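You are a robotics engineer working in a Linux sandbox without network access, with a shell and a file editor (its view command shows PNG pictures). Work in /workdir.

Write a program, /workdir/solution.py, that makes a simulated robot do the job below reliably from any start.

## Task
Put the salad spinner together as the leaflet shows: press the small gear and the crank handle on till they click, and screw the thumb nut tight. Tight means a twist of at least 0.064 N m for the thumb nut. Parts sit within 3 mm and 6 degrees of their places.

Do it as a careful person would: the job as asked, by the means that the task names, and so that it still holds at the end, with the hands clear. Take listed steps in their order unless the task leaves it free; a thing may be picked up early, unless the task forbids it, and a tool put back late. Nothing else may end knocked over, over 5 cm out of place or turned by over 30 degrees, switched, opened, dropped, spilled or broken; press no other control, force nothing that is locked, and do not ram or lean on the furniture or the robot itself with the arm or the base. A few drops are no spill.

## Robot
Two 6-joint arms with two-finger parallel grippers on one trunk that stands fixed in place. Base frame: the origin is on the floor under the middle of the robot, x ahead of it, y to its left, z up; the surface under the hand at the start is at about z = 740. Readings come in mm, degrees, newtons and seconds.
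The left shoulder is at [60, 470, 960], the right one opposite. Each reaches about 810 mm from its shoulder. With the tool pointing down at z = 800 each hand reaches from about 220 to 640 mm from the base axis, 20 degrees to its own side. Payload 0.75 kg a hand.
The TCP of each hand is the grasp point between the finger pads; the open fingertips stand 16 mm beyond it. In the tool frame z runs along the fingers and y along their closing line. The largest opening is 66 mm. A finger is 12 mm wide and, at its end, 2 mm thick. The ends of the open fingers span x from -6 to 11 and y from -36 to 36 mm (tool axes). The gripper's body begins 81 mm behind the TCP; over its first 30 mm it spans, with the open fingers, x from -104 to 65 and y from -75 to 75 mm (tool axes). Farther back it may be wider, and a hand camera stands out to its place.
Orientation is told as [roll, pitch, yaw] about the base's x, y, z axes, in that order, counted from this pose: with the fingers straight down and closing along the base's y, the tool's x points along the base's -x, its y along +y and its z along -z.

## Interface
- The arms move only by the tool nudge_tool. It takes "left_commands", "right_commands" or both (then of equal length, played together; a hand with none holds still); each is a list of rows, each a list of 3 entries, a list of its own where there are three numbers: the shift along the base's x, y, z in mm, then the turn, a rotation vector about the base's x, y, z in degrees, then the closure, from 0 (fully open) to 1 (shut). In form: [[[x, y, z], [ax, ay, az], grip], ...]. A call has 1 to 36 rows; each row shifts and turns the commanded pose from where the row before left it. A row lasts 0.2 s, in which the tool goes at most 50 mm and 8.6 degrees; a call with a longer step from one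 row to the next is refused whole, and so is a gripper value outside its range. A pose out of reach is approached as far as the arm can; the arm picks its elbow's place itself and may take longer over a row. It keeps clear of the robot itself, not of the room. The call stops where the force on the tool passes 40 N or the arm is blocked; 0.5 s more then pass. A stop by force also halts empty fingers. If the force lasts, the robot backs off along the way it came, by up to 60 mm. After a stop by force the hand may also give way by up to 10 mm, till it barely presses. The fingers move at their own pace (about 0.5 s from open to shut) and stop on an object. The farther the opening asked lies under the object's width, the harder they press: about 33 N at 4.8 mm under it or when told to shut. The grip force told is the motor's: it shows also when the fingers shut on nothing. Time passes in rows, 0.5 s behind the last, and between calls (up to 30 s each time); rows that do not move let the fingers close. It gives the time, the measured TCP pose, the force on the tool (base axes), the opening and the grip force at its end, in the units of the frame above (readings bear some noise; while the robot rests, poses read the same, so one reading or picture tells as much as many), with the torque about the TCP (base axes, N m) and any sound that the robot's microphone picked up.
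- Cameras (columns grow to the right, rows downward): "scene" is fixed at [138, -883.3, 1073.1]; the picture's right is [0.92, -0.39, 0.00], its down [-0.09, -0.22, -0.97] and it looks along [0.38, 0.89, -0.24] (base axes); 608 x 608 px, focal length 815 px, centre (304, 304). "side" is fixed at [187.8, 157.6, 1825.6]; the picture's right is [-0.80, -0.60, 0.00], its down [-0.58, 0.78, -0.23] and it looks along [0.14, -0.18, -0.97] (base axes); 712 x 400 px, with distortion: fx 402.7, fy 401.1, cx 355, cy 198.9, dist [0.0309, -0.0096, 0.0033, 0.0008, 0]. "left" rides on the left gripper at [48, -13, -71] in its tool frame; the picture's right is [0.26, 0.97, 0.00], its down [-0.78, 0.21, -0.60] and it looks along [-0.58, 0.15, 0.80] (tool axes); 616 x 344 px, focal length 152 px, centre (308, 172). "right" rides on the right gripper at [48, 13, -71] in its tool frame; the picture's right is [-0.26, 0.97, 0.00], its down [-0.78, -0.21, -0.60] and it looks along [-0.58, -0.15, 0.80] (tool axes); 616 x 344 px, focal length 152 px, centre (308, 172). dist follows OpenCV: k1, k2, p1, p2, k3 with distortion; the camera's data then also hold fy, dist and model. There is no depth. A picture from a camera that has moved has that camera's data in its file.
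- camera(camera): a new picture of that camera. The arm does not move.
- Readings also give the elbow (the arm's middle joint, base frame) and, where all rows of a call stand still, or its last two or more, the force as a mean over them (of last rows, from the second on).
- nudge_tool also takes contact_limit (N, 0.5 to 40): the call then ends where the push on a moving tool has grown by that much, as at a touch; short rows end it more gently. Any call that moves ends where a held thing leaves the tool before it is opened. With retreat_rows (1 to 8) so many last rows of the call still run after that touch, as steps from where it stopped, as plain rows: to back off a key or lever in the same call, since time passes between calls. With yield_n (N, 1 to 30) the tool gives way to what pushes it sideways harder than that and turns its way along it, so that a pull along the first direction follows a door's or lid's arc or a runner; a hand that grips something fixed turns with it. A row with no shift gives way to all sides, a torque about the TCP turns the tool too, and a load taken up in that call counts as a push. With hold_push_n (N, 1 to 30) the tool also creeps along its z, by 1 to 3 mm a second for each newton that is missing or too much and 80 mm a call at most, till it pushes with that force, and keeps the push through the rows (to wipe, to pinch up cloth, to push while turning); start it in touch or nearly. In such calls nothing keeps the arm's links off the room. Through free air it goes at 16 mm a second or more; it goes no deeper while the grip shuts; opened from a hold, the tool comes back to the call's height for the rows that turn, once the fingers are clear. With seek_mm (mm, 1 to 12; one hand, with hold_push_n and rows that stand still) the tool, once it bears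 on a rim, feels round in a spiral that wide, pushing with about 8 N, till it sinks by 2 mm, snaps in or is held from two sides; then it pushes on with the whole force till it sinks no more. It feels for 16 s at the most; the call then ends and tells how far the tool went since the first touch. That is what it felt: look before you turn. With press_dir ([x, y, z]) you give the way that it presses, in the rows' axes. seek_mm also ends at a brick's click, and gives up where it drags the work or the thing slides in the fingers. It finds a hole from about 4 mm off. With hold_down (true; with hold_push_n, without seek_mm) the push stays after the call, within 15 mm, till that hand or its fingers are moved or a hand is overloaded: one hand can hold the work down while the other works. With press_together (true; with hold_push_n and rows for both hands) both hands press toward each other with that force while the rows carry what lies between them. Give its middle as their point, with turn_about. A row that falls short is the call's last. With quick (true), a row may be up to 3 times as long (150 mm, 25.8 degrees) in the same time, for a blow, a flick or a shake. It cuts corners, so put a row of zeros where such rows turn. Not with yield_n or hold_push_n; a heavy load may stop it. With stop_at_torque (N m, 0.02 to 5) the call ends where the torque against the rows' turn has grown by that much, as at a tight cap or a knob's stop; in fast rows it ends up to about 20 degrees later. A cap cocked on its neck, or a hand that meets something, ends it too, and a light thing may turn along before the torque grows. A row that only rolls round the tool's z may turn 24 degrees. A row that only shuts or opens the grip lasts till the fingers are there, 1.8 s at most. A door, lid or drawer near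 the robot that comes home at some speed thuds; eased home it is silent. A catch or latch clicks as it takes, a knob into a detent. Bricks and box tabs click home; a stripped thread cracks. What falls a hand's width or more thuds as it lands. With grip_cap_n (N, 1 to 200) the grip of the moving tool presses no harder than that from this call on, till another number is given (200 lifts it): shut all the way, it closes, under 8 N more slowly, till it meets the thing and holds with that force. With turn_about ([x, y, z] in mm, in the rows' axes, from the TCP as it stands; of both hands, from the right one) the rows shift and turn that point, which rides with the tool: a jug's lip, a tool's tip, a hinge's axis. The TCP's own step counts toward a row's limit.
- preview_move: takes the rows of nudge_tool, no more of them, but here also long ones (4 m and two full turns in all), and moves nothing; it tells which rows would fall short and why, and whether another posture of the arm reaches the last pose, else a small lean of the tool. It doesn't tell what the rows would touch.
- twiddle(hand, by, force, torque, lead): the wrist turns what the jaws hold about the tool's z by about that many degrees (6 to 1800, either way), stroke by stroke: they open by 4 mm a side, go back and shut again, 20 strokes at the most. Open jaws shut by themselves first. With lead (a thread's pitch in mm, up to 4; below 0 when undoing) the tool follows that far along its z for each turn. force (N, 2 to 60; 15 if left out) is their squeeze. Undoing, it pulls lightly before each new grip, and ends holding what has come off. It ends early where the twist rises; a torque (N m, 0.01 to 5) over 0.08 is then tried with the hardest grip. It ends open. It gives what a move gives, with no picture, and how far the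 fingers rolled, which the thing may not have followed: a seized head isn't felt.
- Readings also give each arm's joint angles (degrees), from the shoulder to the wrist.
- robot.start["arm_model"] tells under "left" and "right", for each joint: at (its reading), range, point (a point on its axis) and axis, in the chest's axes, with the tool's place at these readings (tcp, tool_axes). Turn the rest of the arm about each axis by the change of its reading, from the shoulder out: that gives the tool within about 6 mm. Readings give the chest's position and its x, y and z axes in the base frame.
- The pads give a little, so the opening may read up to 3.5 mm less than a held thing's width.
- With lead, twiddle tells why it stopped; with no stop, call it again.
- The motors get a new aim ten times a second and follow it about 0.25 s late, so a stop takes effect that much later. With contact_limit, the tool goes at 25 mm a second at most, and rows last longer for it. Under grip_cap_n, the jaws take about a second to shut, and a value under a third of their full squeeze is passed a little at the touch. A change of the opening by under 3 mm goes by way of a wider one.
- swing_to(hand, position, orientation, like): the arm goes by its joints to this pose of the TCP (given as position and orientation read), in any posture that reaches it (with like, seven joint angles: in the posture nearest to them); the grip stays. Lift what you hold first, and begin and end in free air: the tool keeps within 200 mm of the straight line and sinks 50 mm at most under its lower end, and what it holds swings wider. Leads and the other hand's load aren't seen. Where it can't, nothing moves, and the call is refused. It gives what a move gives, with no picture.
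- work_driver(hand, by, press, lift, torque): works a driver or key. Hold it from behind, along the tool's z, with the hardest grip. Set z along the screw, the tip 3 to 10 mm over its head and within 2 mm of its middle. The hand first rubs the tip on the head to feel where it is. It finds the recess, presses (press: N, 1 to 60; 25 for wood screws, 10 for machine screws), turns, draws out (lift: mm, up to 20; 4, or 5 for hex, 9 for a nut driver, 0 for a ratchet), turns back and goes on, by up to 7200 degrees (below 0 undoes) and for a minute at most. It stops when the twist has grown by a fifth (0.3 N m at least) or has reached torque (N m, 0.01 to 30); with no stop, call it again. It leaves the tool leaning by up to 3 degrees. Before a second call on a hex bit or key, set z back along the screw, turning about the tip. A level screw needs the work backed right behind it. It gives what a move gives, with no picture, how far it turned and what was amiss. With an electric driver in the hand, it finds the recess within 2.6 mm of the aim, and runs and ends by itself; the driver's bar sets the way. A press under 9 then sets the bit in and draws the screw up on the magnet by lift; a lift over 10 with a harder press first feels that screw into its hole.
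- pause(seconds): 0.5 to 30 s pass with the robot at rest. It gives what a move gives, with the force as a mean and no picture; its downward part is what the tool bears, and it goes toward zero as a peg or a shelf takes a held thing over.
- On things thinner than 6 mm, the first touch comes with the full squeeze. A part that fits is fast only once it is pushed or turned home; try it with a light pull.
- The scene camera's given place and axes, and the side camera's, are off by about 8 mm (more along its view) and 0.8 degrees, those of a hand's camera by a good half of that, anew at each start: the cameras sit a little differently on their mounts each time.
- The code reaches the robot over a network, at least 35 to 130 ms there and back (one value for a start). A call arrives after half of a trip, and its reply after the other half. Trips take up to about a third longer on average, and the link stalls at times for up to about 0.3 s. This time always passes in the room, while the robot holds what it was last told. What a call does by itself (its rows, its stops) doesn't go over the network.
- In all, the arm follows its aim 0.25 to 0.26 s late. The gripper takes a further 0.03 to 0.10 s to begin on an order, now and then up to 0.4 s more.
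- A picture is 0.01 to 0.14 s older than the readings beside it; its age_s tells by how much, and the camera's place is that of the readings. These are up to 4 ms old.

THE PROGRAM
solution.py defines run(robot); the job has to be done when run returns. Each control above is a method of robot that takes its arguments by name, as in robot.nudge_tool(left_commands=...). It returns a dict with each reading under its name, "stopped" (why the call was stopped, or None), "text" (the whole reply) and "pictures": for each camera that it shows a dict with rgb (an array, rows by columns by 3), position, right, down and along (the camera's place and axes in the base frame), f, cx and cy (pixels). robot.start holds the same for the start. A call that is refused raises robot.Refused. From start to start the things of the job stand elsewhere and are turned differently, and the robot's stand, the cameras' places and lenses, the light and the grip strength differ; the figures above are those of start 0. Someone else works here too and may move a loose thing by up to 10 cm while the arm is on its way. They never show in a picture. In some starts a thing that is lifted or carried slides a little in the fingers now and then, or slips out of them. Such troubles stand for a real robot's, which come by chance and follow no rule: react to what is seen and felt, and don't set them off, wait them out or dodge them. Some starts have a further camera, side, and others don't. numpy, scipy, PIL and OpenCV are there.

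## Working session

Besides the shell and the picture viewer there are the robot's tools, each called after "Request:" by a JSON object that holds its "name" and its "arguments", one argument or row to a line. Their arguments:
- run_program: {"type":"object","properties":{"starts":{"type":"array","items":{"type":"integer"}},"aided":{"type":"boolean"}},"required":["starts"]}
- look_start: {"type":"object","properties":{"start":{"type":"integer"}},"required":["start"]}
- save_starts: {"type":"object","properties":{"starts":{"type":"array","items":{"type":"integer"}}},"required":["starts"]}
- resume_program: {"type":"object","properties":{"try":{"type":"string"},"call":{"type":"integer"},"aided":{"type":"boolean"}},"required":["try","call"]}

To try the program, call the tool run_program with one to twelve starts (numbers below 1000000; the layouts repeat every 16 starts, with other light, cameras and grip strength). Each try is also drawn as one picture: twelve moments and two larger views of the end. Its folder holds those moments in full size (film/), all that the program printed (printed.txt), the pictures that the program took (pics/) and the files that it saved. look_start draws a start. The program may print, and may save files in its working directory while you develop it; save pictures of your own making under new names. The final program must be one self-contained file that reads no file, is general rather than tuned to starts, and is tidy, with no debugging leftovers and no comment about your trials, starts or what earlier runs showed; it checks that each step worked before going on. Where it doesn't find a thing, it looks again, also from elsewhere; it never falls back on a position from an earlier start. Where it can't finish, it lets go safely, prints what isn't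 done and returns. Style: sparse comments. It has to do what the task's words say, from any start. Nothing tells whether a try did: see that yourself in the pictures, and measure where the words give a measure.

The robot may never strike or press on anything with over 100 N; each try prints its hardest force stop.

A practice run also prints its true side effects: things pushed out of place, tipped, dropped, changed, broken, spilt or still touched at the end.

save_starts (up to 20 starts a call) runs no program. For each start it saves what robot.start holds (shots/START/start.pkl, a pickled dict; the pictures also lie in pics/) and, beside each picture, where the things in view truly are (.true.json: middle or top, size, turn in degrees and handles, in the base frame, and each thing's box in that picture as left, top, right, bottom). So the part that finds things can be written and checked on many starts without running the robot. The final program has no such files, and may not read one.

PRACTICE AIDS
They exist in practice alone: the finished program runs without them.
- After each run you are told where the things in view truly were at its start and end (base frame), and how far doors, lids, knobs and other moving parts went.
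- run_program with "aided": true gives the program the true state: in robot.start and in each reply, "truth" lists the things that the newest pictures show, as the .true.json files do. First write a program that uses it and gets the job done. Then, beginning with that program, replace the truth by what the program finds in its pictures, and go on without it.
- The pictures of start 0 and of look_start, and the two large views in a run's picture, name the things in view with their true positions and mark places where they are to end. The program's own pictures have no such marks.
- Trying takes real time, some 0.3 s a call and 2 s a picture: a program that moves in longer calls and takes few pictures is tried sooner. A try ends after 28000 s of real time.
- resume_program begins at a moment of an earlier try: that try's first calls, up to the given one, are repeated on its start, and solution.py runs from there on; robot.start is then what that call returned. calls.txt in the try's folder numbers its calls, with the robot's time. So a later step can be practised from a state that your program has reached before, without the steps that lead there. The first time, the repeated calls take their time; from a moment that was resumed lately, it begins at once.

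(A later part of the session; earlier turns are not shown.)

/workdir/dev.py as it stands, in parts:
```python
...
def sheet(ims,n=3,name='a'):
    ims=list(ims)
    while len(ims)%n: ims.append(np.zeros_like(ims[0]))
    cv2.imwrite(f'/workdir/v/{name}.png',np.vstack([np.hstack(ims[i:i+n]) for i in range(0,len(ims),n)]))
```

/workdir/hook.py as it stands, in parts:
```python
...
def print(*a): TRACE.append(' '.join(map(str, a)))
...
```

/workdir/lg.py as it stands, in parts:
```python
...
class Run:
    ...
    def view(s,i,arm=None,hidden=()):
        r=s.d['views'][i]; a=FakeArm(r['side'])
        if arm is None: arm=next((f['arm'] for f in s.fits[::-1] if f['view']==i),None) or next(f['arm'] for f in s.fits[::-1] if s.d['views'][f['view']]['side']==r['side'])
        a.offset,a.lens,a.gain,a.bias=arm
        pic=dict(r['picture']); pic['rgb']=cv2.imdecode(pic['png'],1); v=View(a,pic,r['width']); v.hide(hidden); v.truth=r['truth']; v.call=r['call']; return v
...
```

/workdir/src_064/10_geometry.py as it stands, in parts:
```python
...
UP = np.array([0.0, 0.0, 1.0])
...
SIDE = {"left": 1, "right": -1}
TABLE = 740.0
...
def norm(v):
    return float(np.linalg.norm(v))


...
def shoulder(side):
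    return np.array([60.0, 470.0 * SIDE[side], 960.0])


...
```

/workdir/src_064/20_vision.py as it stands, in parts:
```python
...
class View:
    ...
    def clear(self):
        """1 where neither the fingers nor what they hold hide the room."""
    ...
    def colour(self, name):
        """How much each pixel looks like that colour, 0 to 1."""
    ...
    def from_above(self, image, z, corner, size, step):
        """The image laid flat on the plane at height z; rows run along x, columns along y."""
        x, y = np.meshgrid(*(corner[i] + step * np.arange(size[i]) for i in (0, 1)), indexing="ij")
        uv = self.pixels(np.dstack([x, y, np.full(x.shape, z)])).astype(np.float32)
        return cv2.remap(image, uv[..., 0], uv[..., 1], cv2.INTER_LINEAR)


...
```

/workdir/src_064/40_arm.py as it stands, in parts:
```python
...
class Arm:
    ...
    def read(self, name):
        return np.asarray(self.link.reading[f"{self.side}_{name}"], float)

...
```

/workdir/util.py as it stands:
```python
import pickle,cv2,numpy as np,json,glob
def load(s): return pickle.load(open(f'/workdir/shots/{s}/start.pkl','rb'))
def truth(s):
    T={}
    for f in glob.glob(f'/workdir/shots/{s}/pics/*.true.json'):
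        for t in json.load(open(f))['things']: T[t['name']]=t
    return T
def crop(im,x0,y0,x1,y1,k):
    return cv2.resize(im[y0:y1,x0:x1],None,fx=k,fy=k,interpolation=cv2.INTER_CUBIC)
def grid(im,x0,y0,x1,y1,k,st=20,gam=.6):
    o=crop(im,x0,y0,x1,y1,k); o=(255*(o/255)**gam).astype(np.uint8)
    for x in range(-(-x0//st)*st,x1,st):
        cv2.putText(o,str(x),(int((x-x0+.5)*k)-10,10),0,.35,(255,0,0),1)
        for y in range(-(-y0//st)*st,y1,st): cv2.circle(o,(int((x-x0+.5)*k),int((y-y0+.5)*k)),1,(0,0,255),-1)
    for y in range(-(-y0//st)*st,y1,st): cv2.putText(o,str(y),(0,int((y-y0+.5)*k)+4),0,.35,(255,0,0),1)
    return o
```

View /workdir/nut230.png

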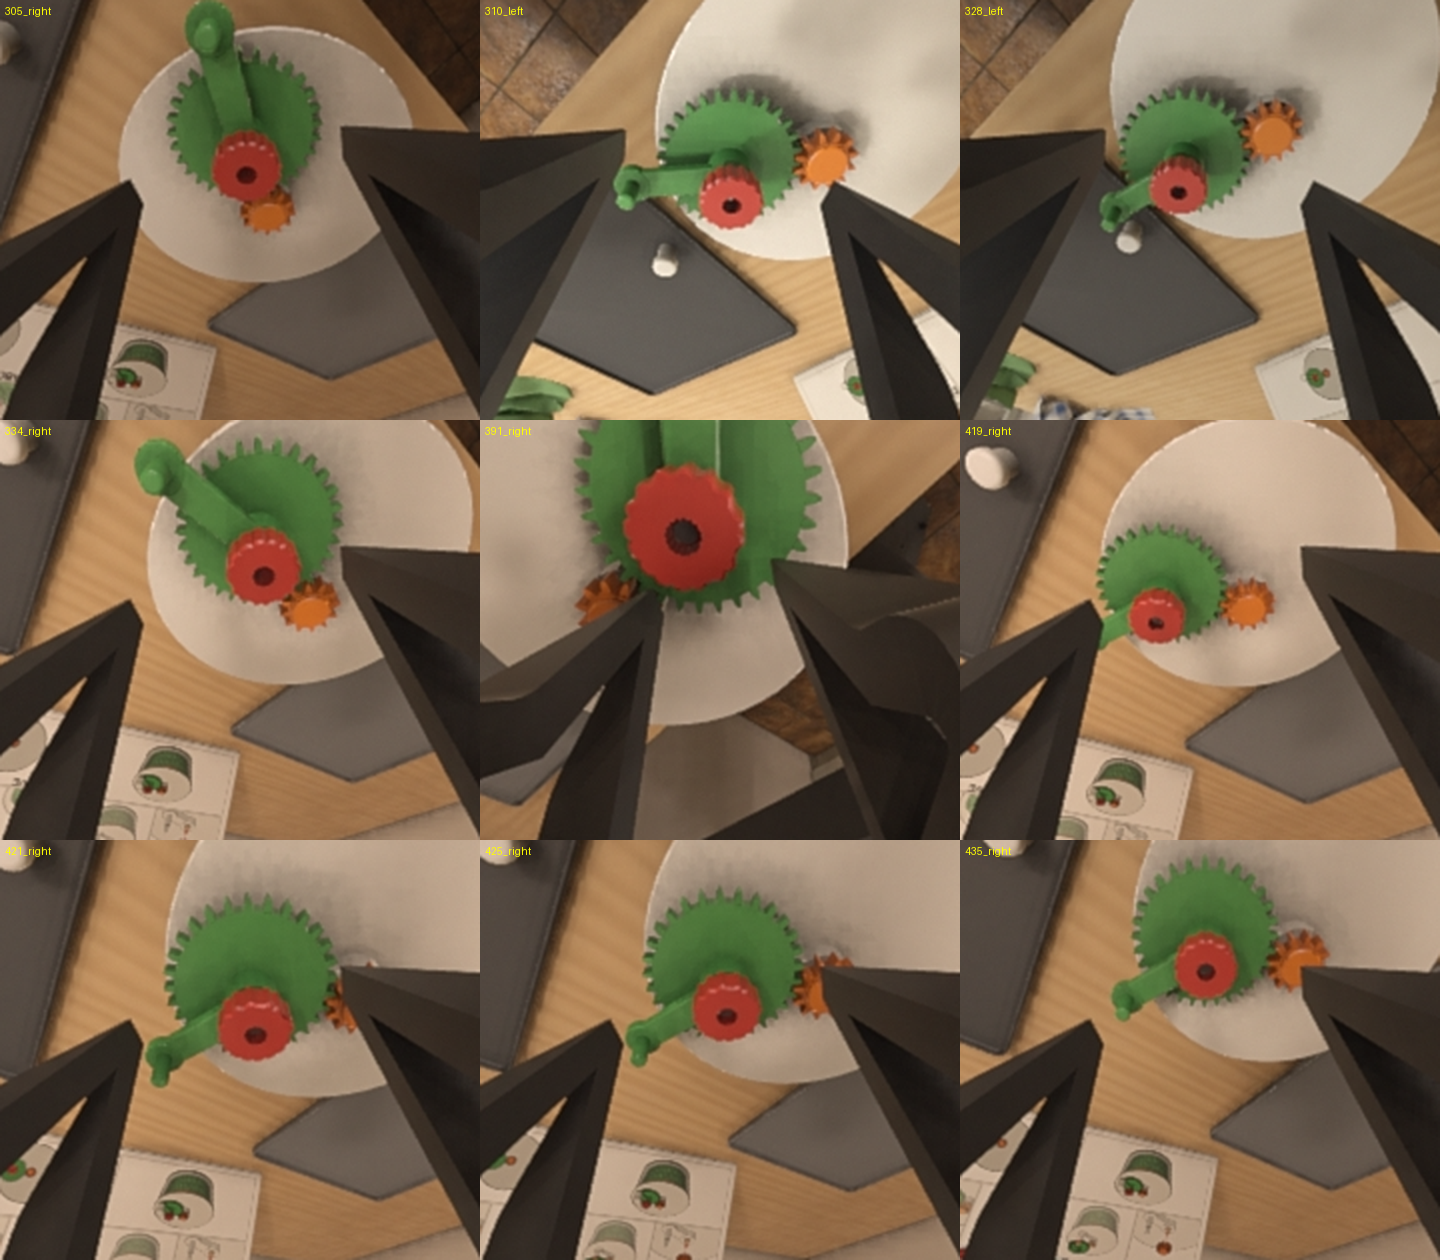

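Request:
{"name": "run_program", "arguments": {
  "starts": [230,203,208,214],
  "aided": true
}}

```text
start 230: the program ran to its end; ended at 590 s after 504 calls; force stops 0; side effects: none; picture: runs/066_start230/film.png
truly, at the start (base frame, mm): spinner bowl middle [438.0, 41.0, 783.0], turned -95.0 degrees; spinner basket middle [481.0, 384.0, 776.0], turned -93.0 degrees; drive disc middle [628.0, 270.0, 766.0], turned -93.0 degrees; spinner lid middle [612.0, -194.0, 772.0], turned -179.0 degrees; crank wheel middle [548.0, -439.0, 759.0], turned 70.0 degrees; small gear middle [413.0, -134.0, 751.0], turned 110.0 degrees; thumb nut middle [470.0, -276.0, 751.0], turned 93.0 degrees; crank handle middle [489.0, -140.0, 759.0], turned 122.0 degrees; grey parts tray middle [553.0, 330.0, 746.0], turned -93.0 degrees; black parts tray middle [544.0, -255.0, 746.0], turned -90.0 degrees
truly, at the end (base frame, mm): spinner bowl middle [439.0, 37.0, 783.0], turned -93.0 degrees; spinner basket middle [439.0, 36.0, 781.0], turned -124.0 degrees; drive disc middle [447.0, 28.0, 837.0], turned -104.0 degrees; spinner lid middle [447.0, 29.0, 852.0], turned -120.0 degrees; crank wheel middle [414.0, -21.0, 866.0], turned -126.0 degrees; small gear middle [446.0, 30.0, 856.0], turned -91.0 degrees; thumb nut middle [418.0, -12.0, 883.0], turned 32.0 degrees; crank handle middle [489.0, -140.0, 759.0], turned 122.0 degrees; black parts tray middle [544.0, -255.0, 746.0], turned -90.0 degrees; grey parts tray middle [553.0, 330.0, 746.0], turned -93.0 degrees; green napkin middle [547.0, -586.0, 758.0]
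["Trouble: the fingers don't get round the nut.", 'Trouble: the wheel is nowhere to be seen.', 'Trouble: the wheel is nowhere to be seen.', 'Trouble: the wheel is nowhere to be seen.', 'Trouble: the wheel is nowhere to be seen.', 'Trouble: the wheel is nowhere to be seen.', 'NOT DONE screw the thumb nut tight']

start 203: the program ran to its end; ended at 477 s after 406 calls; force stops 0; side effects: none; picture: runs/066_start203/film.png
truly, at the start (base frame, mm): spinner bowl middle [343.0, -57.0, 783.0], turned -102.0 degrees; spinner basket middle [352.0, 271.0, 776.0], turned -88.0 degrees; drive disc middle [509.0, 172.0, 766.0], turned -88.0 degrees; spinner lid middle [501.0, -305.0, 771.0], turned -93.0 degrees; crank wheel middle [324.0, -265.0, 762.0], turned -66.0 degrees; small gear middle [552.0, 4.0, 747.0], turned 43.0 degrees; thumb nut middle [491.0, -523.0, 747.0], turned 169.0 degrees; crank handle middle [523.0, -93.0, 755.0], turned -150.0 degrees; black parts tray middle [436.0, -347.0, 746.0], turned -93.0 degrees; grey parts tray middle [429.0, 224.0, 746.0], turned -88.0 degrees
truly, at the end (base frame, mm): spinner bowl middle [372.0, -18.0, 783.0], turned -69.0 degrees; spinner basket middle [372.0, -18.0, 781.0], turned -118.0 degrees; drive disc middle [371.0, -18.0, 829.0], turned -117.0 degrees; spinner lid middle [371.0, -19.0, 847.0], turned -144.0 degrees; crank wheel middle [321.0, -53.0, 859.0], turned -151.0 degrees; small gear middle [371.0, -18.0, 848.0], turned -12.0 degrees; thumb nut middle [329.0, -48.0, 870.0], turned -61.0 degrees; crank handle middle [288.0, -71.0, 878.0], turned -129.0 degrees; black parts tray middle [436.0, -347.0, 746.0], turned -93.0 degrees; grey parts tray middle [429.0,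 223.0, 746.0], turned -88.0 degrees; green napkin middle [447.0, -686.0, 758.0]
[]

start 208: the program ran to its end; ended at 556 s after 449 calls; force stops 0; side effects: none; picture: runs/066_start208/film.png
truly, at the start (base frame, mm): spinner bowl middle [516.0, -26.0, 783.0], turned 6.0 degrees; spinner basket middle [367.0, 336.0, 776.0], turned -89.0 degrees; drive disc middle [521.0, 232.0, 766.0], turned -89.0 degrees; spinner lid middle [497.0, -257.0, 771.0], turned -91.0 degrees; crank wheel middle [304.0, -365.0, 762.0], turned 93.0 degrees; small gear middle [381.0, 18.0, 747.0], turned -8.0 degrees; thumb nut middle [266.0, 21.0, 747.0], turned -18.0 degrees; crank handle middle [389.0, -103.0, 755.0], turned -173.0 degrees; grey parts tray middle [443.0, 286.0, 746.0], turned -89.0 degrees; black parts tray middle [434.0, -301.0, 746.0], turned -91.0 degrees
truly, at the end (base frame, mm): spinner bowl middle [377.0, -3.0, 783.0], turned -1.0 degrees; spinner basket middle [377.0, -4.0, 781.0], turned -120.0 degrees; drive disc middle [378.0, -3.0, 829.0], turned -119.0 degrees; spinner lid middle [378.0, -3.0, 847.0], turned -137.0 degrees; crank wheel middle [333.0, -43.0, 859.0], turned -146.0 degrees; small gear middle [378.0, -3.0, 848.0], turned 54.0 degrees; thumb nut middle [341.0, -38.0, 870.0], turned -37.0 degrees; crank handle middle [301.0, -64.0, 878.0], turned -162.0 degrees; black parts tray middle [434.0, -301.0, 746.0], turned -91.0 degrees; grey parts tray middle [443.0, 286.0, 746.0], turned -89.0 degrees; green napkin middle [447.0, -636.0, 758.0]
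[]

start 214: the program ran to its end; ended at 775 s after 719 calls; force stops 0; side effects: none; picture: runs/066_start214/film.png
truly, at the start (base frame, mm): spinner bowl middle [438.0, 41.0, 783.0], turned -95.0 degrees; spinner basket middle [481.0, 384.0, 776.0], turned -93.0 degrees; drive disc middle [628.0, 271.0, 766.0], turned -93.0 degrees; spinner lid middle [612.0, -194.0, 772.0], turned -179.0 degrees; crank wheel middle [548.0, -439.0, 759.0], turned 70.0 degrees; small gear middle [413.0, -134.0, 751.0], turned 110.0 degrees; thumb nut middle [471.0, -276.0, 751.0], turned 93.0 degrees; crank handle middle [489.0, -140.0, 759.0], turned 122.0 degrees; black parts tray middle [544.0, -255.0, 746.0], turned -90.0 degrees; grey parts tray middle [553.0, 330.0, 746.0], turned -93.0 degrees
truly, at the end (base frame, mm): spinner bowl middle [448.0, 13.0, 783.0], turned -117.0 degrees; spinner basket middle [447.0, 14.0, 781.0], turned 63.0 degrees; drive disc middle [447.0, 12.0, 829.0], turned -116.0 degrees; spinner lid middle [446.0, 13.0, 847.0], turned -173.0 degrees; crank wheel middle [405.0, 10.0, 859.0], turned 14.0 degrees; small gear middle [447.0, 12.0, 848.0], turned 144.0 degrees; thumb nut middle [396.0, 7.0, 870.0], turned 73.0 degrees; crank handle middle [442.0, 19.0, 878.0], turned 137.0 degrees; grey parts tray middle [553.0, 330.0, 746.0], turned -93.0 degrees; black parts tray middle [551.0, -256.0, 746.0], turned -90.0 degrees; green napkin middle [548.0, -586.0, 758.0]
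['Trouble: the gear has slipped out of the fingers.', 'Trouble: the nut is not tight.', 'Trouble: the nut is not tight.', 'Trouble: the nut is not tight.']
```

```bash
cd /workdir && head -3 runs/066_start230/trace.txt | cut -c1-260; grep -n "choose_spot" runs/066_start230/trace.txt; sed -n '/^== 7/,$p' runs/066_start230/trace.txt | cut -c1-200 | head -40; echo; head -3 runs/066_start214/trace.txt | cut -c1-260; grep -n "choose_spot" runs/066_start214/trace.txt; sed -n '/^== 8/,/^== 9/p' runs/066_start214/trace.txt | cut -c1-170 | head -90
```

```text
 21 survey: bowl(10.1,5.7,0.9) basket(6.0,4.4,1.1) disc(6.1,5.8,0.1) lid(-3.6,4.7,0.4) wheel(-0.5,5.5,2.2) gear(10.2,5.1,-2.2) nut(-1.1,1.4,-2.4) handle(-4.3,2.9,-1.2) front 374 
    l[-0.0,0.1,-0.1,-1.4,-1.3,-2.1] lens -2.2,-2.4,-0.6 -0.4,-0.3,0.2 r[-0.0,0.1,-0.0,1.6,-0.1,-0.4] lens -3.3,0.8,0.4 0.5,-0.1,0.1
== 0 at call 21 clock 28.1 pics 10 cpu 10 wall 28
5: 25 choose_spot: 444.0,32.0,740.0
== 7 at call 255 clock 284.5 pics 54 cpu 20 wall 193
 257 inspect: wheel (407.8,4.4,840.4 y-125 t0.0 s0.76/192) T(406,-7 z841 y-126 t0)
 266 pick: nut (468.6,-271.2,742.9 y0 t0.0 s0.84/48) r lean11 q6 0 str418 w25.8 held 3.3,-0.0,19.4 T(472,-275 z769 y93 t0)
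 270 measure: gap 25.9 off 1.5,-0.8 held 3.0,-0.0,21.0 s0.95 w25.8 (409.2,3.6,896.4 y28 t0.4) T(413,-1 z898 y121 t0) F2 on (407.7,4.2,840.6 y-125 t0.2 s0.73/186)
 273 measure: gap 9.9 off -0.7,-1.0 held 3.0,-0.0,21.0 s0.91 w25.8 (407.0,3.8,880.3 y28 t0.1) T(411,0 z882 y121 t0) F-2 on (407.7,4.6,840.5 y-125 t0.5 s0.75/170)
 276 dip: (407.1,4.0,871.4 y28 t0.1) T(411,-1 z873 y121 t0) F3
 279 push: 0.0 (408.1,4.7,869.1 y28 t0.1) T(412,0 z871 y121 t0) F6
 280 measure: gap -1.2 off 0.3,0.3 held 3.2,-0.0,20.9 s0.98 w25.7 (408.0,4.5,869.1 y28 t0.4) T(412,0 z871 y121 t0) F6 on (407.8,4.0,840.4 y-124 t0.5 s0.79/169)
 284 push: 4 (408.3,5.0,868.2 y28 t0.4) T(412,0 z871 y124 t0) F5
 288 seated: True (407.4,3.9,870.6 y-0 t0.0 s0.96/53) rel -0.3,-0.2,0.2 T(412,0 z871 y124 t0)
== 8 at call 288 clock 316.6 pics 60 cpu 21 wall 218
 293 inspect: wheel (421.3,4.8,840.1 y-125 t0.0 s0.56/123) T(406,-8 z841 y-125 t0)
 293 find_nut: (422.0,4.2,867.2 y-0 t0.0 s0.82/40) T(412,0 z871 y124 t0)
   [294] left hand out of reach, approached as far as the arm can: row 14 (row 14: the arm is stretched; short by 3.0 mm and 3.0 degrees)
 297 lower: BLOCKED 1.9,-2.5,14.8
Trouble: the fingers don't get round the nut.
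 302 inspect: wheel (421.4,4.7,840.2 y-125 t0.2 s0.59/119) T(406,-8 z841 y-125 t0)
 302 find_nut: (421.4,4.4,867.9 y-0 t0.0 s0.87/41) T(412,0 z871 y124 t0)
 308 roll: 302 tcp 422.0,3.4,885.7 q6 149 T0.02 F0 w25.7 T(409,0 z870 y-172 t0) T(439,41 z820 y-127 t0)
   [313] stopped in row 10 (left hand): the torque grew by the amount asked; the commanded pose is now the measured one
 313 roll: 300 tcp 418.1,0.2,876.5 q6 36 T-0.08 F4 w25.7 T(409,0 z869 y90 t0) T(440,39 z820 y-129 t0)
 316 find_nut: (413.2,5.2,869.8 y0 t0.0 s0.73/46) T(404,0 z872 y88 t1)
 321 roll: 2 tcp 412.5,3.1,877.2 q6 38 T0.06 F-1 w24.9 T(403,1 z870 y82 t1) T(440,36 z819 y-136 t1)
 322 roll: 2 tcp 412.4,3.2,877.1 q6 40 T0.09 F-4 w24.9 T(403,1 z870 y79 t1) T(440,36 z820 y-136 t1)
 323 roll: 2 tcp 411.7,4.0,877.3 q6 43 T0.07 F-3 w24.9 T(403,2 z870 y77 t1) T(440,36 z820 y-137 t1)
 324 roll: 2 tcp 411.6,3.5,876.4 q6 45 T0.04 F-2 w24.9 T(402,2 z869 y74 t0) T(440,37 z819 y-137 t0)
 325 roll: 2 tcp 412.3,2.1,887.6 q6 48 T0.02 F-1 w24.9 T(404,-1 z881 y72 t1) T(442,33 z829 y-137 t1)
 326 roll: 2 tcp 412.6,2.0,881.5 q6 51 T0.03 F1 w24.9 T(403,1 z872 y69 t2) T(441,35 z819 y-137 t2)
 327 roll: 2 tcp 411.7,2.5,886.5 q6 53 T0.06 F-3 w24.8 T(403,1 z879 y67 t2) T(441,34 z824 y-138 t2)
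 328 roll: 2 tcp 411.8,2.4,887.5 q6 55 T0.06 F-2 w24.8 T(403,0 z880 y64 t2) T(441,34 z825 y-138 t2)
 329 roll: 2 tcp 412.4,2.1,887.8 q6 58 T0.0 F-1 w24.8 T(404,-1 z880 y61 t3) T(442,33 z824 y-137 t3)
 330 roll: 2 tcp 411.8,2.2,887.7 q6 61 T0.01 F-1 w24.8 T(404,-1 z880 y59 t3) T(442,31 z823 y-138 t3)
 331 roll: 2 tcp 412.3,1.3,881.8 q6 63 T0.05 F0 w24.7 T(404,-1 z874 y56 t4) T(443,31 z819 y-139 t4)
 332 roll: 2 tcp 412.4,1.4,881.5 q6 65 T0.02 F-0 w24.7 T(404,-1 z874 y54 t4) T(443,31 z818 y-139 t4)
   [336] left hand out of reach, approached as far as the arm can: row 6 (row 6: the arm is stretched; short by 2.0 mm and 22.0 degrees)
Trouble: the wheel is nowhere to be seen.
Trouble: the wheel is nowhere to be seen.
Trouble: the wheel is nowhere to be seen.
Trouble: the wheel is nowhere to be seen.
Trouble: the wheel is nowhere to be seen.

 22 survey: bowl(6.9,0.5,-1.4) basket(5.2,0.5,1.2) disc(3.5,-1.0,0.5) lid(2.7,-0.2,0.8) wheel(1.6,2.0,1.2) gear(3.4,1.2,-2.2) nut(2.1,-0.6,-2.3) handle(3.2,0.6,-1.1) front 371 
    l[0.5,0.3,-0.5,-1.2,-0.9,-2.2] lens 2.3,-2.0,1.9 0.4,0.4,0.0 r[-1.0,0.4,-0.6,2.2,-0.0,-0.2] lens 4.0,-0.3,-2.6 0.2,0.3,0.2
== 0 at call 22 clock 28.3 pics 10 cpu 10 wall 30
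5: 26 choose_spot: 440.0,24.0,740.0
== 8 at call 352 clock 379.1 pics 76 cpu 22 wall 249
 355 inspect: wheel (417.8,-26.7,840.5 y-115 t0.2 s0.62/142) T(410,-36 z841 y-115 t0)
 355 find_nut: (417.6,-26.9,869.6 y0 t0.0 s0.94/48) T(414,-27 z871 y129 t0)
 362 roll: 300 tcp 416.0,-26.2,888.5 q6 150 T0.02 F-0 w26.1 T(412,-27 z872 y-171 t1) T(437,17 z820 y-119 t1)
 367 roll: 300 tcp 416.2,-22.2,888.1 q6 150 T0.04 F6 w26.0 T(412,-25 z869 y-111 t0) T(438,19 z820 y-120 t0)
 375 inspect: wheel (441.0,-25.2,840.5 y-82 t0.3 s0.63/122) T(439,-35 z841 y-82 t0)
 375 find_nut: (440.7,-25.6,867.8 y-0 t0.0 s0.91/40) T(437,-25 z869 y-85 t0)
Trouble: the nut is not tight.
 378 inspect: wheel (441.0,-24.7,840.5 y-82 t0.3 s0.63/142) T(439,-35 z841 y-82 t0)
 378 find_nut: (440.8,-25.1,867.6 y0 t0.0 s0.90/45) T(437,-25 z869 y-85 t0)
   [379] right hand out of reach, approached as far as the arm can: row 16 (row 16: the arm is stretched; short by 3.0 mm and 3.0 degrees)
   [386] right hand out of reach, approached as far as the arm can: row 11 (row 11: the arm is stretched; short by 2.0 mm and 20.0 degrees)
 386 roll: 300 tcp 437.3,-25.6,887.7 q6 51 T0.03 F-0 w25.6 T(434,-24 z877 y76 t2) T(446,24 z823 y-103 t2)
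   [388] right hand out of reach, approached as far as the arm can: row 1 (row 1: the arm is stretched; short by 3.0 mm and 0.0 degrees)
   [391] right hand out of reach, approached as far as the arm can: row 12 (row 12: the arm is stretched; short by 2.0 mm and 8.0 degrees)
 391 roll: 300 tcp 437.5,-27.5,892.2 q6 68 T0.05 F0 w27.3 T(434,-28 z869 y-139 t2) T(444,22 z819 y-100 t2)
   [393] right hand out of reach, approached as far as the arm can: row 1 (row 1: the arm is stretched; short by 5.0 mm and 1.0 degrees)
 399 inspect: wheel (435.4,-26.5,840.6 y-89 t0.3 s0.71/166) T(432,-36 z841 y-89 t0)
 399 find_nut: (435.0,-27.5,868.2 y0 t0.0 s0.94/45) T(432,-27 z867 y-146 t0)
Trouble: the nut is not tight.
 402 inspect: wheel (435.9,-26.2,840.3 y-89 t0.3 s0.66/147) T(432,-36 z841 y-89 t0)
 402 find_nut: (435.1,-27.1,867.6 y-0 t0.0 s1.00/48) T(432,-27 z867 y-146 t0)
   [403] right hand out of reach, approached as far as the arm can: row 21 (row 21: the arm is stretched; short by 4.0 mm and 6.0 degrees)
 409 roll: 300 tcp 435.3,-25.9,887.4 q6 150 T0.03 F6 w26.0 T(432,-26 z866 y-85 t0) T(443,23 z819 y-103 t0)
   [414] stopped in row 15 (right hand): the held thing left the tool; the commanded pose is now the measured one
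 414 roll: 299 tcp 431.2,-21.3,886.3 q6 147 T-0.02 F2 w4.6 T(405,2 z866 y77 t0) T(455,14 z820 y-167 t0)
 417 find_nut: (407.5,5.1,865.9 y0 t0.1 s0.66/57) T(405,4 z866 y57 t0)
 423 roll: 2 tcp 427.0,-7.3,886.9 q6 102 T0.04 F2 w0.6 T(405,9 z866 y89 t0) T(455,17 z820 y-171 t0)
 424 roll: 2 tcp 427.2,-7.4,886.8 q6 104 T0.01 F1 w0.8 T(405,9 z866 y89 t0) T(455,17 z820 y-171 t0)
 425 roll: 2 tcp 427.4,-7.8,885.2 q6 107 T0.04 F4 w0.8 T(405,9 z866 y89 t0) T(455,17 z820 y-171 t0)
 426 roll: 2 tcp 427.2,-8.6,882.8 q6 109 T0.06 F1 w0.8 T(405,9 z866 y89 t0) T(455,17 z820 y-171 t0)
 427 roll: 2 tcp 427.6,-8.9,881.3 q6 112 T0.02 F2 w0.8 T(405,9 z866 y89 t0) T(455,17 z820 y-171 t0)
 428 roll: 2 tcp 428.2,-9.7,880.1 q6 114 T0.01 F-1 w0.8 T(405,9 z866 y89 t0) T(455,17 z820 y-171 t0)
 429 roll: 2 tcp 427.8,-8.8,883.4 q6 117 T0.01 F2 w0.8 T(404,9 z866 y89 t0) T(455,17 z820 y-171 t0)
 430 roll: 2 tcp 428.3,-8.8,881.9 q6 120 T-0.01 F-2 w0.7 T(404,9 z866 y89 t0) T(455,17 z820 y-171 t0)
 431 roll: 2 tcp 428.5,-9.0,881.3 q6 122 T0.02 F3 w0.7 T(404,9 z866 y89 t0) T(455,17 z820 y-171 t0)
 432 roll: 2 tcp 428.6,-9.7,880.0 q6 125 T0.03 F0 w0.7 T(404,9 z866 y89 t0) T(455,17 z820 y-171 t0)
 433 roll: 2 tcp 427.7,-8.7,883.4 q6 127 T0.0 F-3 w0.7 T(404,9 z866 y89 t0) T(455,17 z820 y-171 t0)
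 434 roll: 2 tcp 427.8,-8.7,883.0 q6 130 T0.0 F1 w0.7 T(404,9 z866 y89 t0) T(455,17 z820 y-171 t0)
   [440] right hand out of reach, approached as far as the arm can: row 5 (row 5: the arm is stretched; short by 3.0 mm and 8.0 degrees)
 440 roll: 299 tcp 408.6,1.5,880.2 q6 -58 T0.03 F-1 w23.9 T(405,4 z874 y19 t0) T(456,9 z826 y-174 t1)
   [445] stopped in row 13 (right hand): the torque grew by the amount asked; the commanded pose is now the measured one
 445 roll: 300 tcp 402.4,6.0,868.6 q6 76 T-0.03 F-2 w23.3 T(398,6 z867 y158 t1) T(448,13 z819 y-172 t1)
 454 roll: 2 tcp 406.9,3.7,865.9 q6 78 T0.0 F0 w23.3 T(397,6 z865 y156 t0) T(448,13 z819 y-173 t0)
 455 roll: 2 tcp 406.6,3.9,865.3 q6 80 T0.07 F6 w23.3 T(397,7 z865 y154 t0) T(448,12 z820 y-174 t0)
 456 roll: 2 tcp 406.5,4.1,865.2 q6 82 T0.1 F5 w23.3 T(397,7 z865 y151 t0) T(448,12 z820 y-174 t0)
 457 roll: 2 tcp 406.5,4.3,865.3 q6 85 T0.08 F3 w23.3 T(397,7 z865 y149 t0) T(448,13 z820 y-174 t0)
 458 roll: 2 tcp 406.4,4.5,865.3 q6 87 T0.13 F5 w23.3 T(397,8 z865 y146 t0) T(448,13 z820 y-174 t0)
 459 roll: 2 tcp 405.7,5.1,865.3 q6 90 T0.09 F1 w23.3 T(397,9 z865 y144 t0) T(447,13 z820 y-175 t0)
 460 roll: 2 tcp 405.4,5.4,865.4 q6 92 T0.07 F0 w23.3 T(397,9 z865 y142 t0) T(447,13 z819 y-176 t0)
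 461 roll: 2 tcp 404.7,5.5,865.5 q6 95 T0.06 F5 w23.3 T(396,10 z865 y139 t0) T(447,13 z820 y-176 t0)
 462 roll: 2 tcp 404.6,5.3,865.5 q6 97 T0.08 F5 w23.1 T(396,10 z865 y137 t0) T(447,13 z820 y-176 t0)
 463 roll: 2 tcp 404.9,4.3,867.6 q6 100 T0.01 F-2 w23.1 T(397,9 z867 y134 t1) T(447,10 z820 y-179 t1)
 464 roll: 2 tcp 404.6,4.4,866.7 q6 103 T0.06 F1 w23.1 T(397,9 z866 y132 t1) T(448,10 z819 y-179 t1)
 465 roll: 2 tcp 404.7,4.6,866.4 q6 105 T0.11 F1 w23.4 T(397,10 z865 y129 t0) T(448,10 z819 y-179 t0)
   [469] right hand out of reach, approached as far as the arm can: row 7 (row 7: joint 2 at its end (1 is at the shoulder); short by 2.0 mm and 18.0 degrees)
   [471] stopped in row 6 (right hand): the torque grew by the amount asked; the commanded pose is now the measured one
 471 roll: 176 tcp 406.8,1.0,869.4 q6 50 T-0.01 F-0 w23.1 T(400,1 z865 y136 t0) T(449,15 z819 y-163 t0)
 474 find_nut: (403.0,0.2,864.1 y0 t0.1 s0.74/48) T(400,0 z865 y136 t0)
 478 roll: 2 tcp 401.9,-0.2,871.4 q6 51 T0.0 F-4 w23.6 T(399,0 z865 y135 t0) T(448,14 z820 y-163 t0)
 479 roll: 2 tcp 402.4,0.3,872.7 q6 54 T0.02 F-1 w23.6 T(400,0 z866 y132 t0) T(449,13 z820 y-166 t0)
 480 roll: 2 tcp 402.0,0.5,870.5 q6 56 T0.02 F4 w23.6 T(399,0 z865 y130 t0) T(449,12 z820 y-167 t0)
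 481 roll: 2 tcp 402.5,0.4,875.1 q6 58 T-0.02 F-4 w23.6 T(400,0 z869 y128 t0) T(449,11 z823 y-168 t0)
 482 roll: 2 tcp 402.7,0.3,875.3 q6 61 T0.01 F-4 w23.6 T(400,0 z869 y125 t1) T(449,11 z822 y-168 t1)
 483 roll: 2 tcp 402.9,0.3,876.9 q6 64 T0.02 F-2 w23.6 T(400,0 z871 y122 t1) T(450,9 z824 y-169 t1)
 484 roll: 2 tcp 402.9,0.5,877.0 q6 66 T0.02 F-1 w23.6 T(400,0 z871 y120 t1) T(450,9 z823 y-170 t1)
 485 roll: 2 tcp 403.2,0.8,877.3 q6 69 T0.03 F-2 w23.6 T(401,0 z871 y118 t1) T(450,9 z823 y-170 t1)
 486 roll: 2 tcp 401.9,1.5,874.3 q6 71 T0.0 F1 w23.6 T(399,1 z868 y115 t2) T(450,10 z820 y-170 t2)
 487 roll: 2 tcp 402.1,2.1,878.1 q6 74 T0.01 F-2 w23.6 T(399,2 z871 y113 t1) T(450,9 z824 y-171 t1)
 488 roll: 2 tcp 402.1,1.9,874.5 q6 76 T0.05 F1 w23.6 T(399,1 z868 y110 t2) T(449,10 z821 y-170 t2)
 489 roll: 2 tcp 402.1,1.9,875.5 q6 79 T-0.01 F-3 w23.6 T(400,1 z869 y108 t2) T(450,9 z821 y-170 t2)
   [493] right hand out of reach, approached as far as the arm can: row 7 (row 7: the arm is stretched; short by 2.0 mm and 15.0 degrees)
 501 inspect: wheel (399.3,7.1,841.2 y22 t0.3 s0.77/176) T(404,10 z841 y22 t0)
 501 find_nut: (399.3,6.3,865.3 y-0 t0.0 s0.94/47) T(396,6 z864 y97 t0)
Trouble: the nut is not tight.
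 506 inspect: wheel (400.5,7.8,839.9 y22 t0.1 s0.62/142) T(404,10 z841 y22 t0)
 506 find_nut: (399.7,8.0,864.5 y-0 t0.0 s0.79/41) T(396,6 z864 y97 t0)
 513 roll: 302 tcp 400.7,8.6,887.6 q6 150 T0.0 F-1 w26.8 T(398,7 z867 y156 t2) T(448,11 z819 y-176 t2)
   [518] stopped in row 6 (left hand): the torque grew by the amount asked; the commanded pose is now the measured one
 518 roll: 300 tcp 399.1,6.7,882.3 q6 -66 T-0.13 F1 w25.9 T(397,6 z863 y85 t0) T(448,15 z819 y-170 t0)
 521 find_nut: (401.3,7.0,862.1 y0 t0.1 s0.93/64) T(398,6 z863 y84 t0)
 525 roll: 2 tcp 402.7,6.8,881.0 q6 -65 T0.11 F15 w26.1 T(398,6 z863 y83 t0) T(448,14 z819 y-170 t0)
 526 roll: 2 tcp 402.7,6.8,881.0 q6 -63 T0.14 F8 w26.1 T(398,6 z863 y81 t0) T(448,14 z819 y-170 t0)
 527 roll: 2 tcp 402.7,6.8,881.0 q6 -60 T0.13 F8 w26.1 T(398,6 z863 y78 t0) T(448,14 z819 y-170 t0)
 528 roll: 2 tcp 402.7,6.9,881.0 q6 -58 T0.15 F8 w26.1 T(398,6 z863 y76 t0) T(448,14 z819 y-170 t0)
 529 roll: 2 tcp 402.8,6.9,880.8 q6 -56 T0.26 F14 w26.1 T(398,6 z863 y75 t0) T(448,14 z819 y-170 t0)
 534 inspect: wheel (401.0,10.3,840.1 y19 t0.1 s0.65/147) T(406,12 z841 y19 t0)
 534 find_nut: (400.6,9.7,862.6 y0 t0.0 s0.86/44) T(397,8 z863 y73 t0)
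== 9 at call 534 clock 638.3 pics 89 cpu 26 wall 454
```

```bash
cd /workdir; cat lg.py; cat same.py; ls shots | tr '\n' ' '; cat > t81.py <<'E'
import sys,glob,pickle,re,numpy as np
exec(open('/workdir/src/10_geometry.py').read())
out=[]
for tag in sys.argv[1:]:
  for d in sorted(glob.glob(f'/workdir/runs/{tag}*/')):
    try: T=open(d+'trace.txt').read()
    except Exception as e: continue
    st=int(d.split('start')[-1][:-1])
    m=re.findall(r'roll: (\d+) tcp ([-\d.]+),([-\d.]+),([-\d.]+).* T\((\d+),(-?\d+) z\d+ y(-?\d+) t\d+\)$',T,re.M)
    if not m: continue
    m=np.array(m,float); P=m[:,1:4]
    s=min((norm(P[0]+200*UP-shoulder(k)),k[0]) for k in SIDE)
    big=P[m[:,0]>100]
    out.append((st%16,st,re.findall(r'front (\d+)',T)[0],re.findall(r'choose_spot: (\S+)',T)[-1][:-6],f'str {s[0]:.0f}{s[1]} wander xy {np.ptp(big[:,:2],axis=0).max():.1f} z {np.ptp(big[:,2]):.1f} lid turn {np.ptp(m[:,-1]):.0f} troubles',T.count('Trouble')))
for o in sorted(out): print(*o)
E
python3 t81.py 060 063 066
```

```text
from dev import *
def ori(o): return Rotation.from_euler('xyz',o,degrees=True).as_matrix()@DOWN
class Run:
    def __init__(s,tag):
        s.dir=glob.glob(f'/workdir/runs/{tag}*/')[0]; s.d=pickle.load(open(s.dir+'log.pkl','rb')); s.log=s.d['log']; s.fits=s.d['fits']; s.cache={}
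    def view(s,i,arm=None,hidden=()):
        r=s.d['views'][i]; a=FakeArm(r['side'])
        if arm is None: arm=next((f['arm'] for f in s.fits[::-1] if f['view']==i),None) or next(f['arm'] for f in s.fits[::-1] if s.d['views'][f['view']]['side']==r['side'])
        a.offset,a.lens,a.gain,a.bias=arm
        pic=dict(r['picture']); pic['rgb']=cv2.imdecode(pic['png'],1); v=View(a,pic,r['width']); v.hide(hidden); v.truth=r['truth']; v.call=r['call']; return v
    def calls(s,a,b,h):
        for i in range(a,min(b,len(s.log))):
            n,k,r=s.log[i]
            if 'clock' not in r: print(i+1,n,k); continue
            rows=k.get(h+'_commands'); d=np.sum([x[0] for x in rows],0) if rows else None; w=np.sum([x[1] for x in rows],0) if rows else None
            print(i+1,n[:5],r['clock'],'n',len(rows or ()),d,w,'->',r[h+'_position'],r[h+'_orientation'],'F',r[h+'_ft_force'],'w',r[h+'_gripper_width'],r['stopped'] or '')
    def show(s,sel,n=5,size=380,name='a'):
        ims=[]
        for f in sel:
            v=s.view(f['view'],f['arm'],f['hidden']); p,R,su,c=f['result']
            ims.append(draw(v,STUD_TIP if f['name']=='stud' else HANDLE_FROM_BELOW if f['name']=='head' else WHEEL_FROM_BELOW if f['name']=='below' else SHAPES[f['name']],Pose(p,R),size,text=f"v{f['view']} {f['name']} {f['by']} {su:.2f}/{c}"))
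        sheet(ims,n,name)
    def pics(s,idx,n=3,k=1,name='a'):
        sheet([cv2.resize(cv2.imdecode(s.d['views'][i]['picture']['png'],1)[...,::-1],None,fx=k,fy=k,interpolation=cv2.INTER_CUBIC) for i in idx],n,name)
"""feeds a logged try's replies to solution.py and compares the calls"""
import sys,pickle,cv2,numpy as np
import solution
tag=sys.argv[1]; d=pickle.load(open(f'runs/{tag}/log.pkl','rb')); pics={v['call']:v for v in d['views']}
def nums(x):
    if isinstance(x,dict): return [n for k in sorted(x) for n in nums(x[k])]
    if isinstance(x,(list,tuple)): return [n for y in x for n in nums(y)]
    return [] if isinstance(x,str) else [float(x)]
class R:
    class Refused(Exception): pass
    start=pickle.load(open(f'shots/{tag.split("start")[1]}/start.pkl','rb')); i=0; worst=0
    def __getattr__(s,name):
        def call(**k):
            n,k0,r=d['log'][s.i]; s.i+=1; a,b=nums(k),nums(k0)
            assert n==name and len(a)==len(b),(s.i,name,n,len(a),len(b))
            if a: s.worst=max(s.worst,np.abs(np.subtract(a,b)).max())
            if name=='camera':
                p=dict(pics[s.i]['picture']); p['rgb']=cv2.imdecode(p['png'],1); r={**r,'pictures':{k['camera']:p}}
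            return r
        return call
r=R(); solution.run(r); print(tag,'calls',r.i,'of',len(d['log']),'largest difference',r.worst)
0 1 10 104 11 12 121 129 13 14 15 2 3 4 5 6 7 8 9 0 128 249 368.0,0.0 str 529r wander xy 2.6 z 2.1 lid turn 6 troubles 0
0 208 247 368.0,0.0 str 526r wander xy 1.4 z 1.5 lid turn 9 troubles 0
1 129 274 368.0,0.0 str 524r wander xy 4.3 z 2.9 lid turn 5 troubles 1
2 130 280 352.0,36.0 str 541r wander xy 2.6 z 3.5 lid turn 8 troubles 0
3 131 343 412.0,32.0 str 577r wander xy 6.7 z 4.7 lid turn 11 troubles 0
4 132 293 364.0,-12.0 str 517r wander xy 2.6 z 1.9 lid turn 3 troubles 0
4 148 293 364.0,-12.0 str 516r wander xy 5.7 z 2.5 lid turn 15 troubles 0
5 133 333 404.0,4.0 str 554r wander xy 3.0 z 2.8 lid turn 8 troubles 0
5 149 333 404.0,4.0 str 553r wander xy 2.1 z 1.4 lid turn 16 troubles 2
6 134 367 436.0,20.0 str 579r wander xy 1.6 z 3.5 lid turn 5 troubles 1
6 150 368 436.0,12.0 str 572r wander xy 5.0 z 3.5 lid turn 3 troubles 1
6 214 371 440.0,24.0 str 583r wander xy 38.4 z 23.6 lid turn 79 troubles 4
6 230 374 444.0,32.0 str 604l wander xy 3.9 z 9.2 lid turn 12 troubles 6
7 135 309 384.0,92.0 str 533l wander xy 3.5 z 4.1 lid turn 2 troubles 0
7 151 308 384.0,92.0 str 531l wander xy 1.6 z 1.8 lid turn 7 troubles 1
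8 120 336 404.0,4.0 str 552r wander xy 3.2 z 5.7 lid turn 14 troubles 0
8 136 336 408.0,8.0 str 557r wander xy 2.1 z 3.4 lid turn 7 troubles 0
9 121 267 356.0,44.0 str 547r wander xy 2.2 z 2.5 lid turn 6 troubles 2
9 137 273 352.0,44.0 str 554r wander xy 2.4 z 2.4 lid turn 2 troubles 0
10 122 311 380.0,4.0 str 558r wander xy 2.6 z 4.1 lid turn 5 troubles 0
11 123 268 352.0,-28.0 str 497r wander xy 3.1 z 1.3 lid turn 12 troubles 0
11 139 271 352.0,-24.0 str 497r wander xy 4.3 z 4.3 lid turn 4 troubles 0
11 203 273 352.0,-24.0 str 503r wander xy 3.6 z 1.8 lid turn 19 troubles 0
12 124 281 368.0,0.0 str 530r wander xy 2.2 z 1.1 lid turn 3 troubles 0
12 204 284 368.0,0.0 str 533r wander xy 3.4 z 3.2 lid turn 11 troubles 0
13 125 272 352.0,84.0 str 525l wander xy 7.2 z 2.1 lid turn 12 troubles 0
14 126 333 404.0,8.0 str 560r wander xy 2.0 z 5.3 lid turn 5 troubles 0
15 127 265 368.0,0.0 str 517r wander xy 3.5 z 2.5 lid turn 5 troubles 0
```

```bash
cd /workdir && cat dev.py; cat > t82.py <<'E'
from lg import *
ims=[]
for tag in sys.argv[1:]:
    r=Run(tag); st=pickle.loads(r.d['states']['0'])
    vs=[]
    for i in range(6):
        a=st['arms'][r.d['views'][i]['side']]; vs.append(r.view(i,(a['offset'],a['lens'],a['gain'],a['bias'])))
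    C,S,T=np.array([160.,-640]),(200,420),3.0
    wood=np.max([v.from_above(v.colour('wood')*v.clear(),TABLE,C,S,T) for v in vs],0)
    rgb=np.max([v.from_above(v.rgb*v.arm.gain*v.clear()[...,None],TABLE,C,S,T) for v in vs],0)
    o=np.hstack([np.clip(rgb,0,255),np.dstack([wood*255]*3)]).astype(np.uint8).copy()
    cv2.line(o,(0,int((st['job']['table'][1]['front']-160)/T)),(30,int((st['job']['table'][1]['front']-160)/T)),(255,0,255),1)
    cv2.putText(o,tag,(5,190),0,0.5,(255,255,0)); ims.append(o)
sheet(ims,2,'a')
E
python3 t82.py 066_start230 066_start214 060_start131 060_start126 063_start136 063_start133 063_start135 063_start139 060_start130 060_start125; ls -t *.png /tmp/*.png 2>/dev/null | head -3
```

```text
import glob,pickle,json,sys,time
exec(''.join(open(f).read() for f in sorted(glob.glob('/workdir/src/[123]*.py'))))
from util import load,truth,crop
np.set_printoptions(precision=2,suppress=True,linewidth=200)
class FakeArm:
    def __init__(s,side): s.side=side; s.lens=mount(side); s.gain=np.ones(3); s.bias=np.zeros(3); s.offset=np.zeros(6)
    def forward(s,q): return forward(s.side,q+s.offset)
def start_view(s,h):
    st=load(s); a=FakeArm(h); v=View(a,st['pictures'][h],st[h+'_gripper_width'])
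    a.lens=calibrate_lens(h,[v]); v.place(); v.maps={}; a.gain=white_balance(v); v.maps={}
    return v
def views_of(run,start):
    L=pickle.load(open(f'/workdir/runs/{run}/log.pkl','rb')); st=load(start); last=st
    arms={h:FakeArm(h) for h in SIDE}; V={}
    for h in SIDE: V[h]=View(arms[h],st['pictures'][h],st[h+'_gripper_width'])
    for i,(n,k,r) in enumerate(L):
        if 'left_position' in r: last=r
        if n=='camera' and k['camera'] in SIDE:
            h=k['camera']; V[i]=View(arms[h],r['pictures'][h],last[h+'_gripper_width']); V[i].reading=last
    for h in SIDE:
        o=[v for v in V.values() if v.arm.side==h and v.width>60][:4]
        arms[h].lens=calibrate_lens(h,o); V[h].place(); V[h].maps={}; arms[h].gain=white_balance(V[h])
    for v in V.values(): v.place(); v.maps={}
    return V,arms
def draw(view,shape,pose,size=440,half=None,gam=.8,text=''):
    E=shape.outline(view,pose.p,pose.R,1.5)
    U=np.vstack([e[1] for e in E]) if E else view.pixels(pose.p)[None]
    c=(U.min(0)+U.max(0))/2; half=half or max(np.ptp(U,axis=0).max()*.58,15); k=size/2/half
    o=cv2.warpAffine(np.ascontiguousarray(view.rgb[...,::-1]),np.array([[k,0,size/2-k*c[0]],[0,k,size/2-k*c[1]]]),(size,size),flags=cv2.INTER_CUBIC)
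    o=(255*(np.clip(o,0,255)/255)**gam).astype(np.uint8)
    for u in U: cv2.circle(o,tuple(np.rint(((u-c)*k+size/2)*16).astype(int)),12,(255,0,255),-1,cv2.LINE_AA,4)
    if text: cv2.putText(o,text,(3,13),0,.42,(0,255,255),1,cv2.LINE_AA)
    return o
def sheet(ims,n=3,name='a'):
    ims=list(ims)
    while len(ims)%n: ims.append(np.zeros_like(ims[0]))
    cv2.imwrite(f'/workdir/v/{name}.png',np.vstack([np.hstack(ims[i:i+n]) for i in range(0,len(ims),n)]))
nut230.png
```

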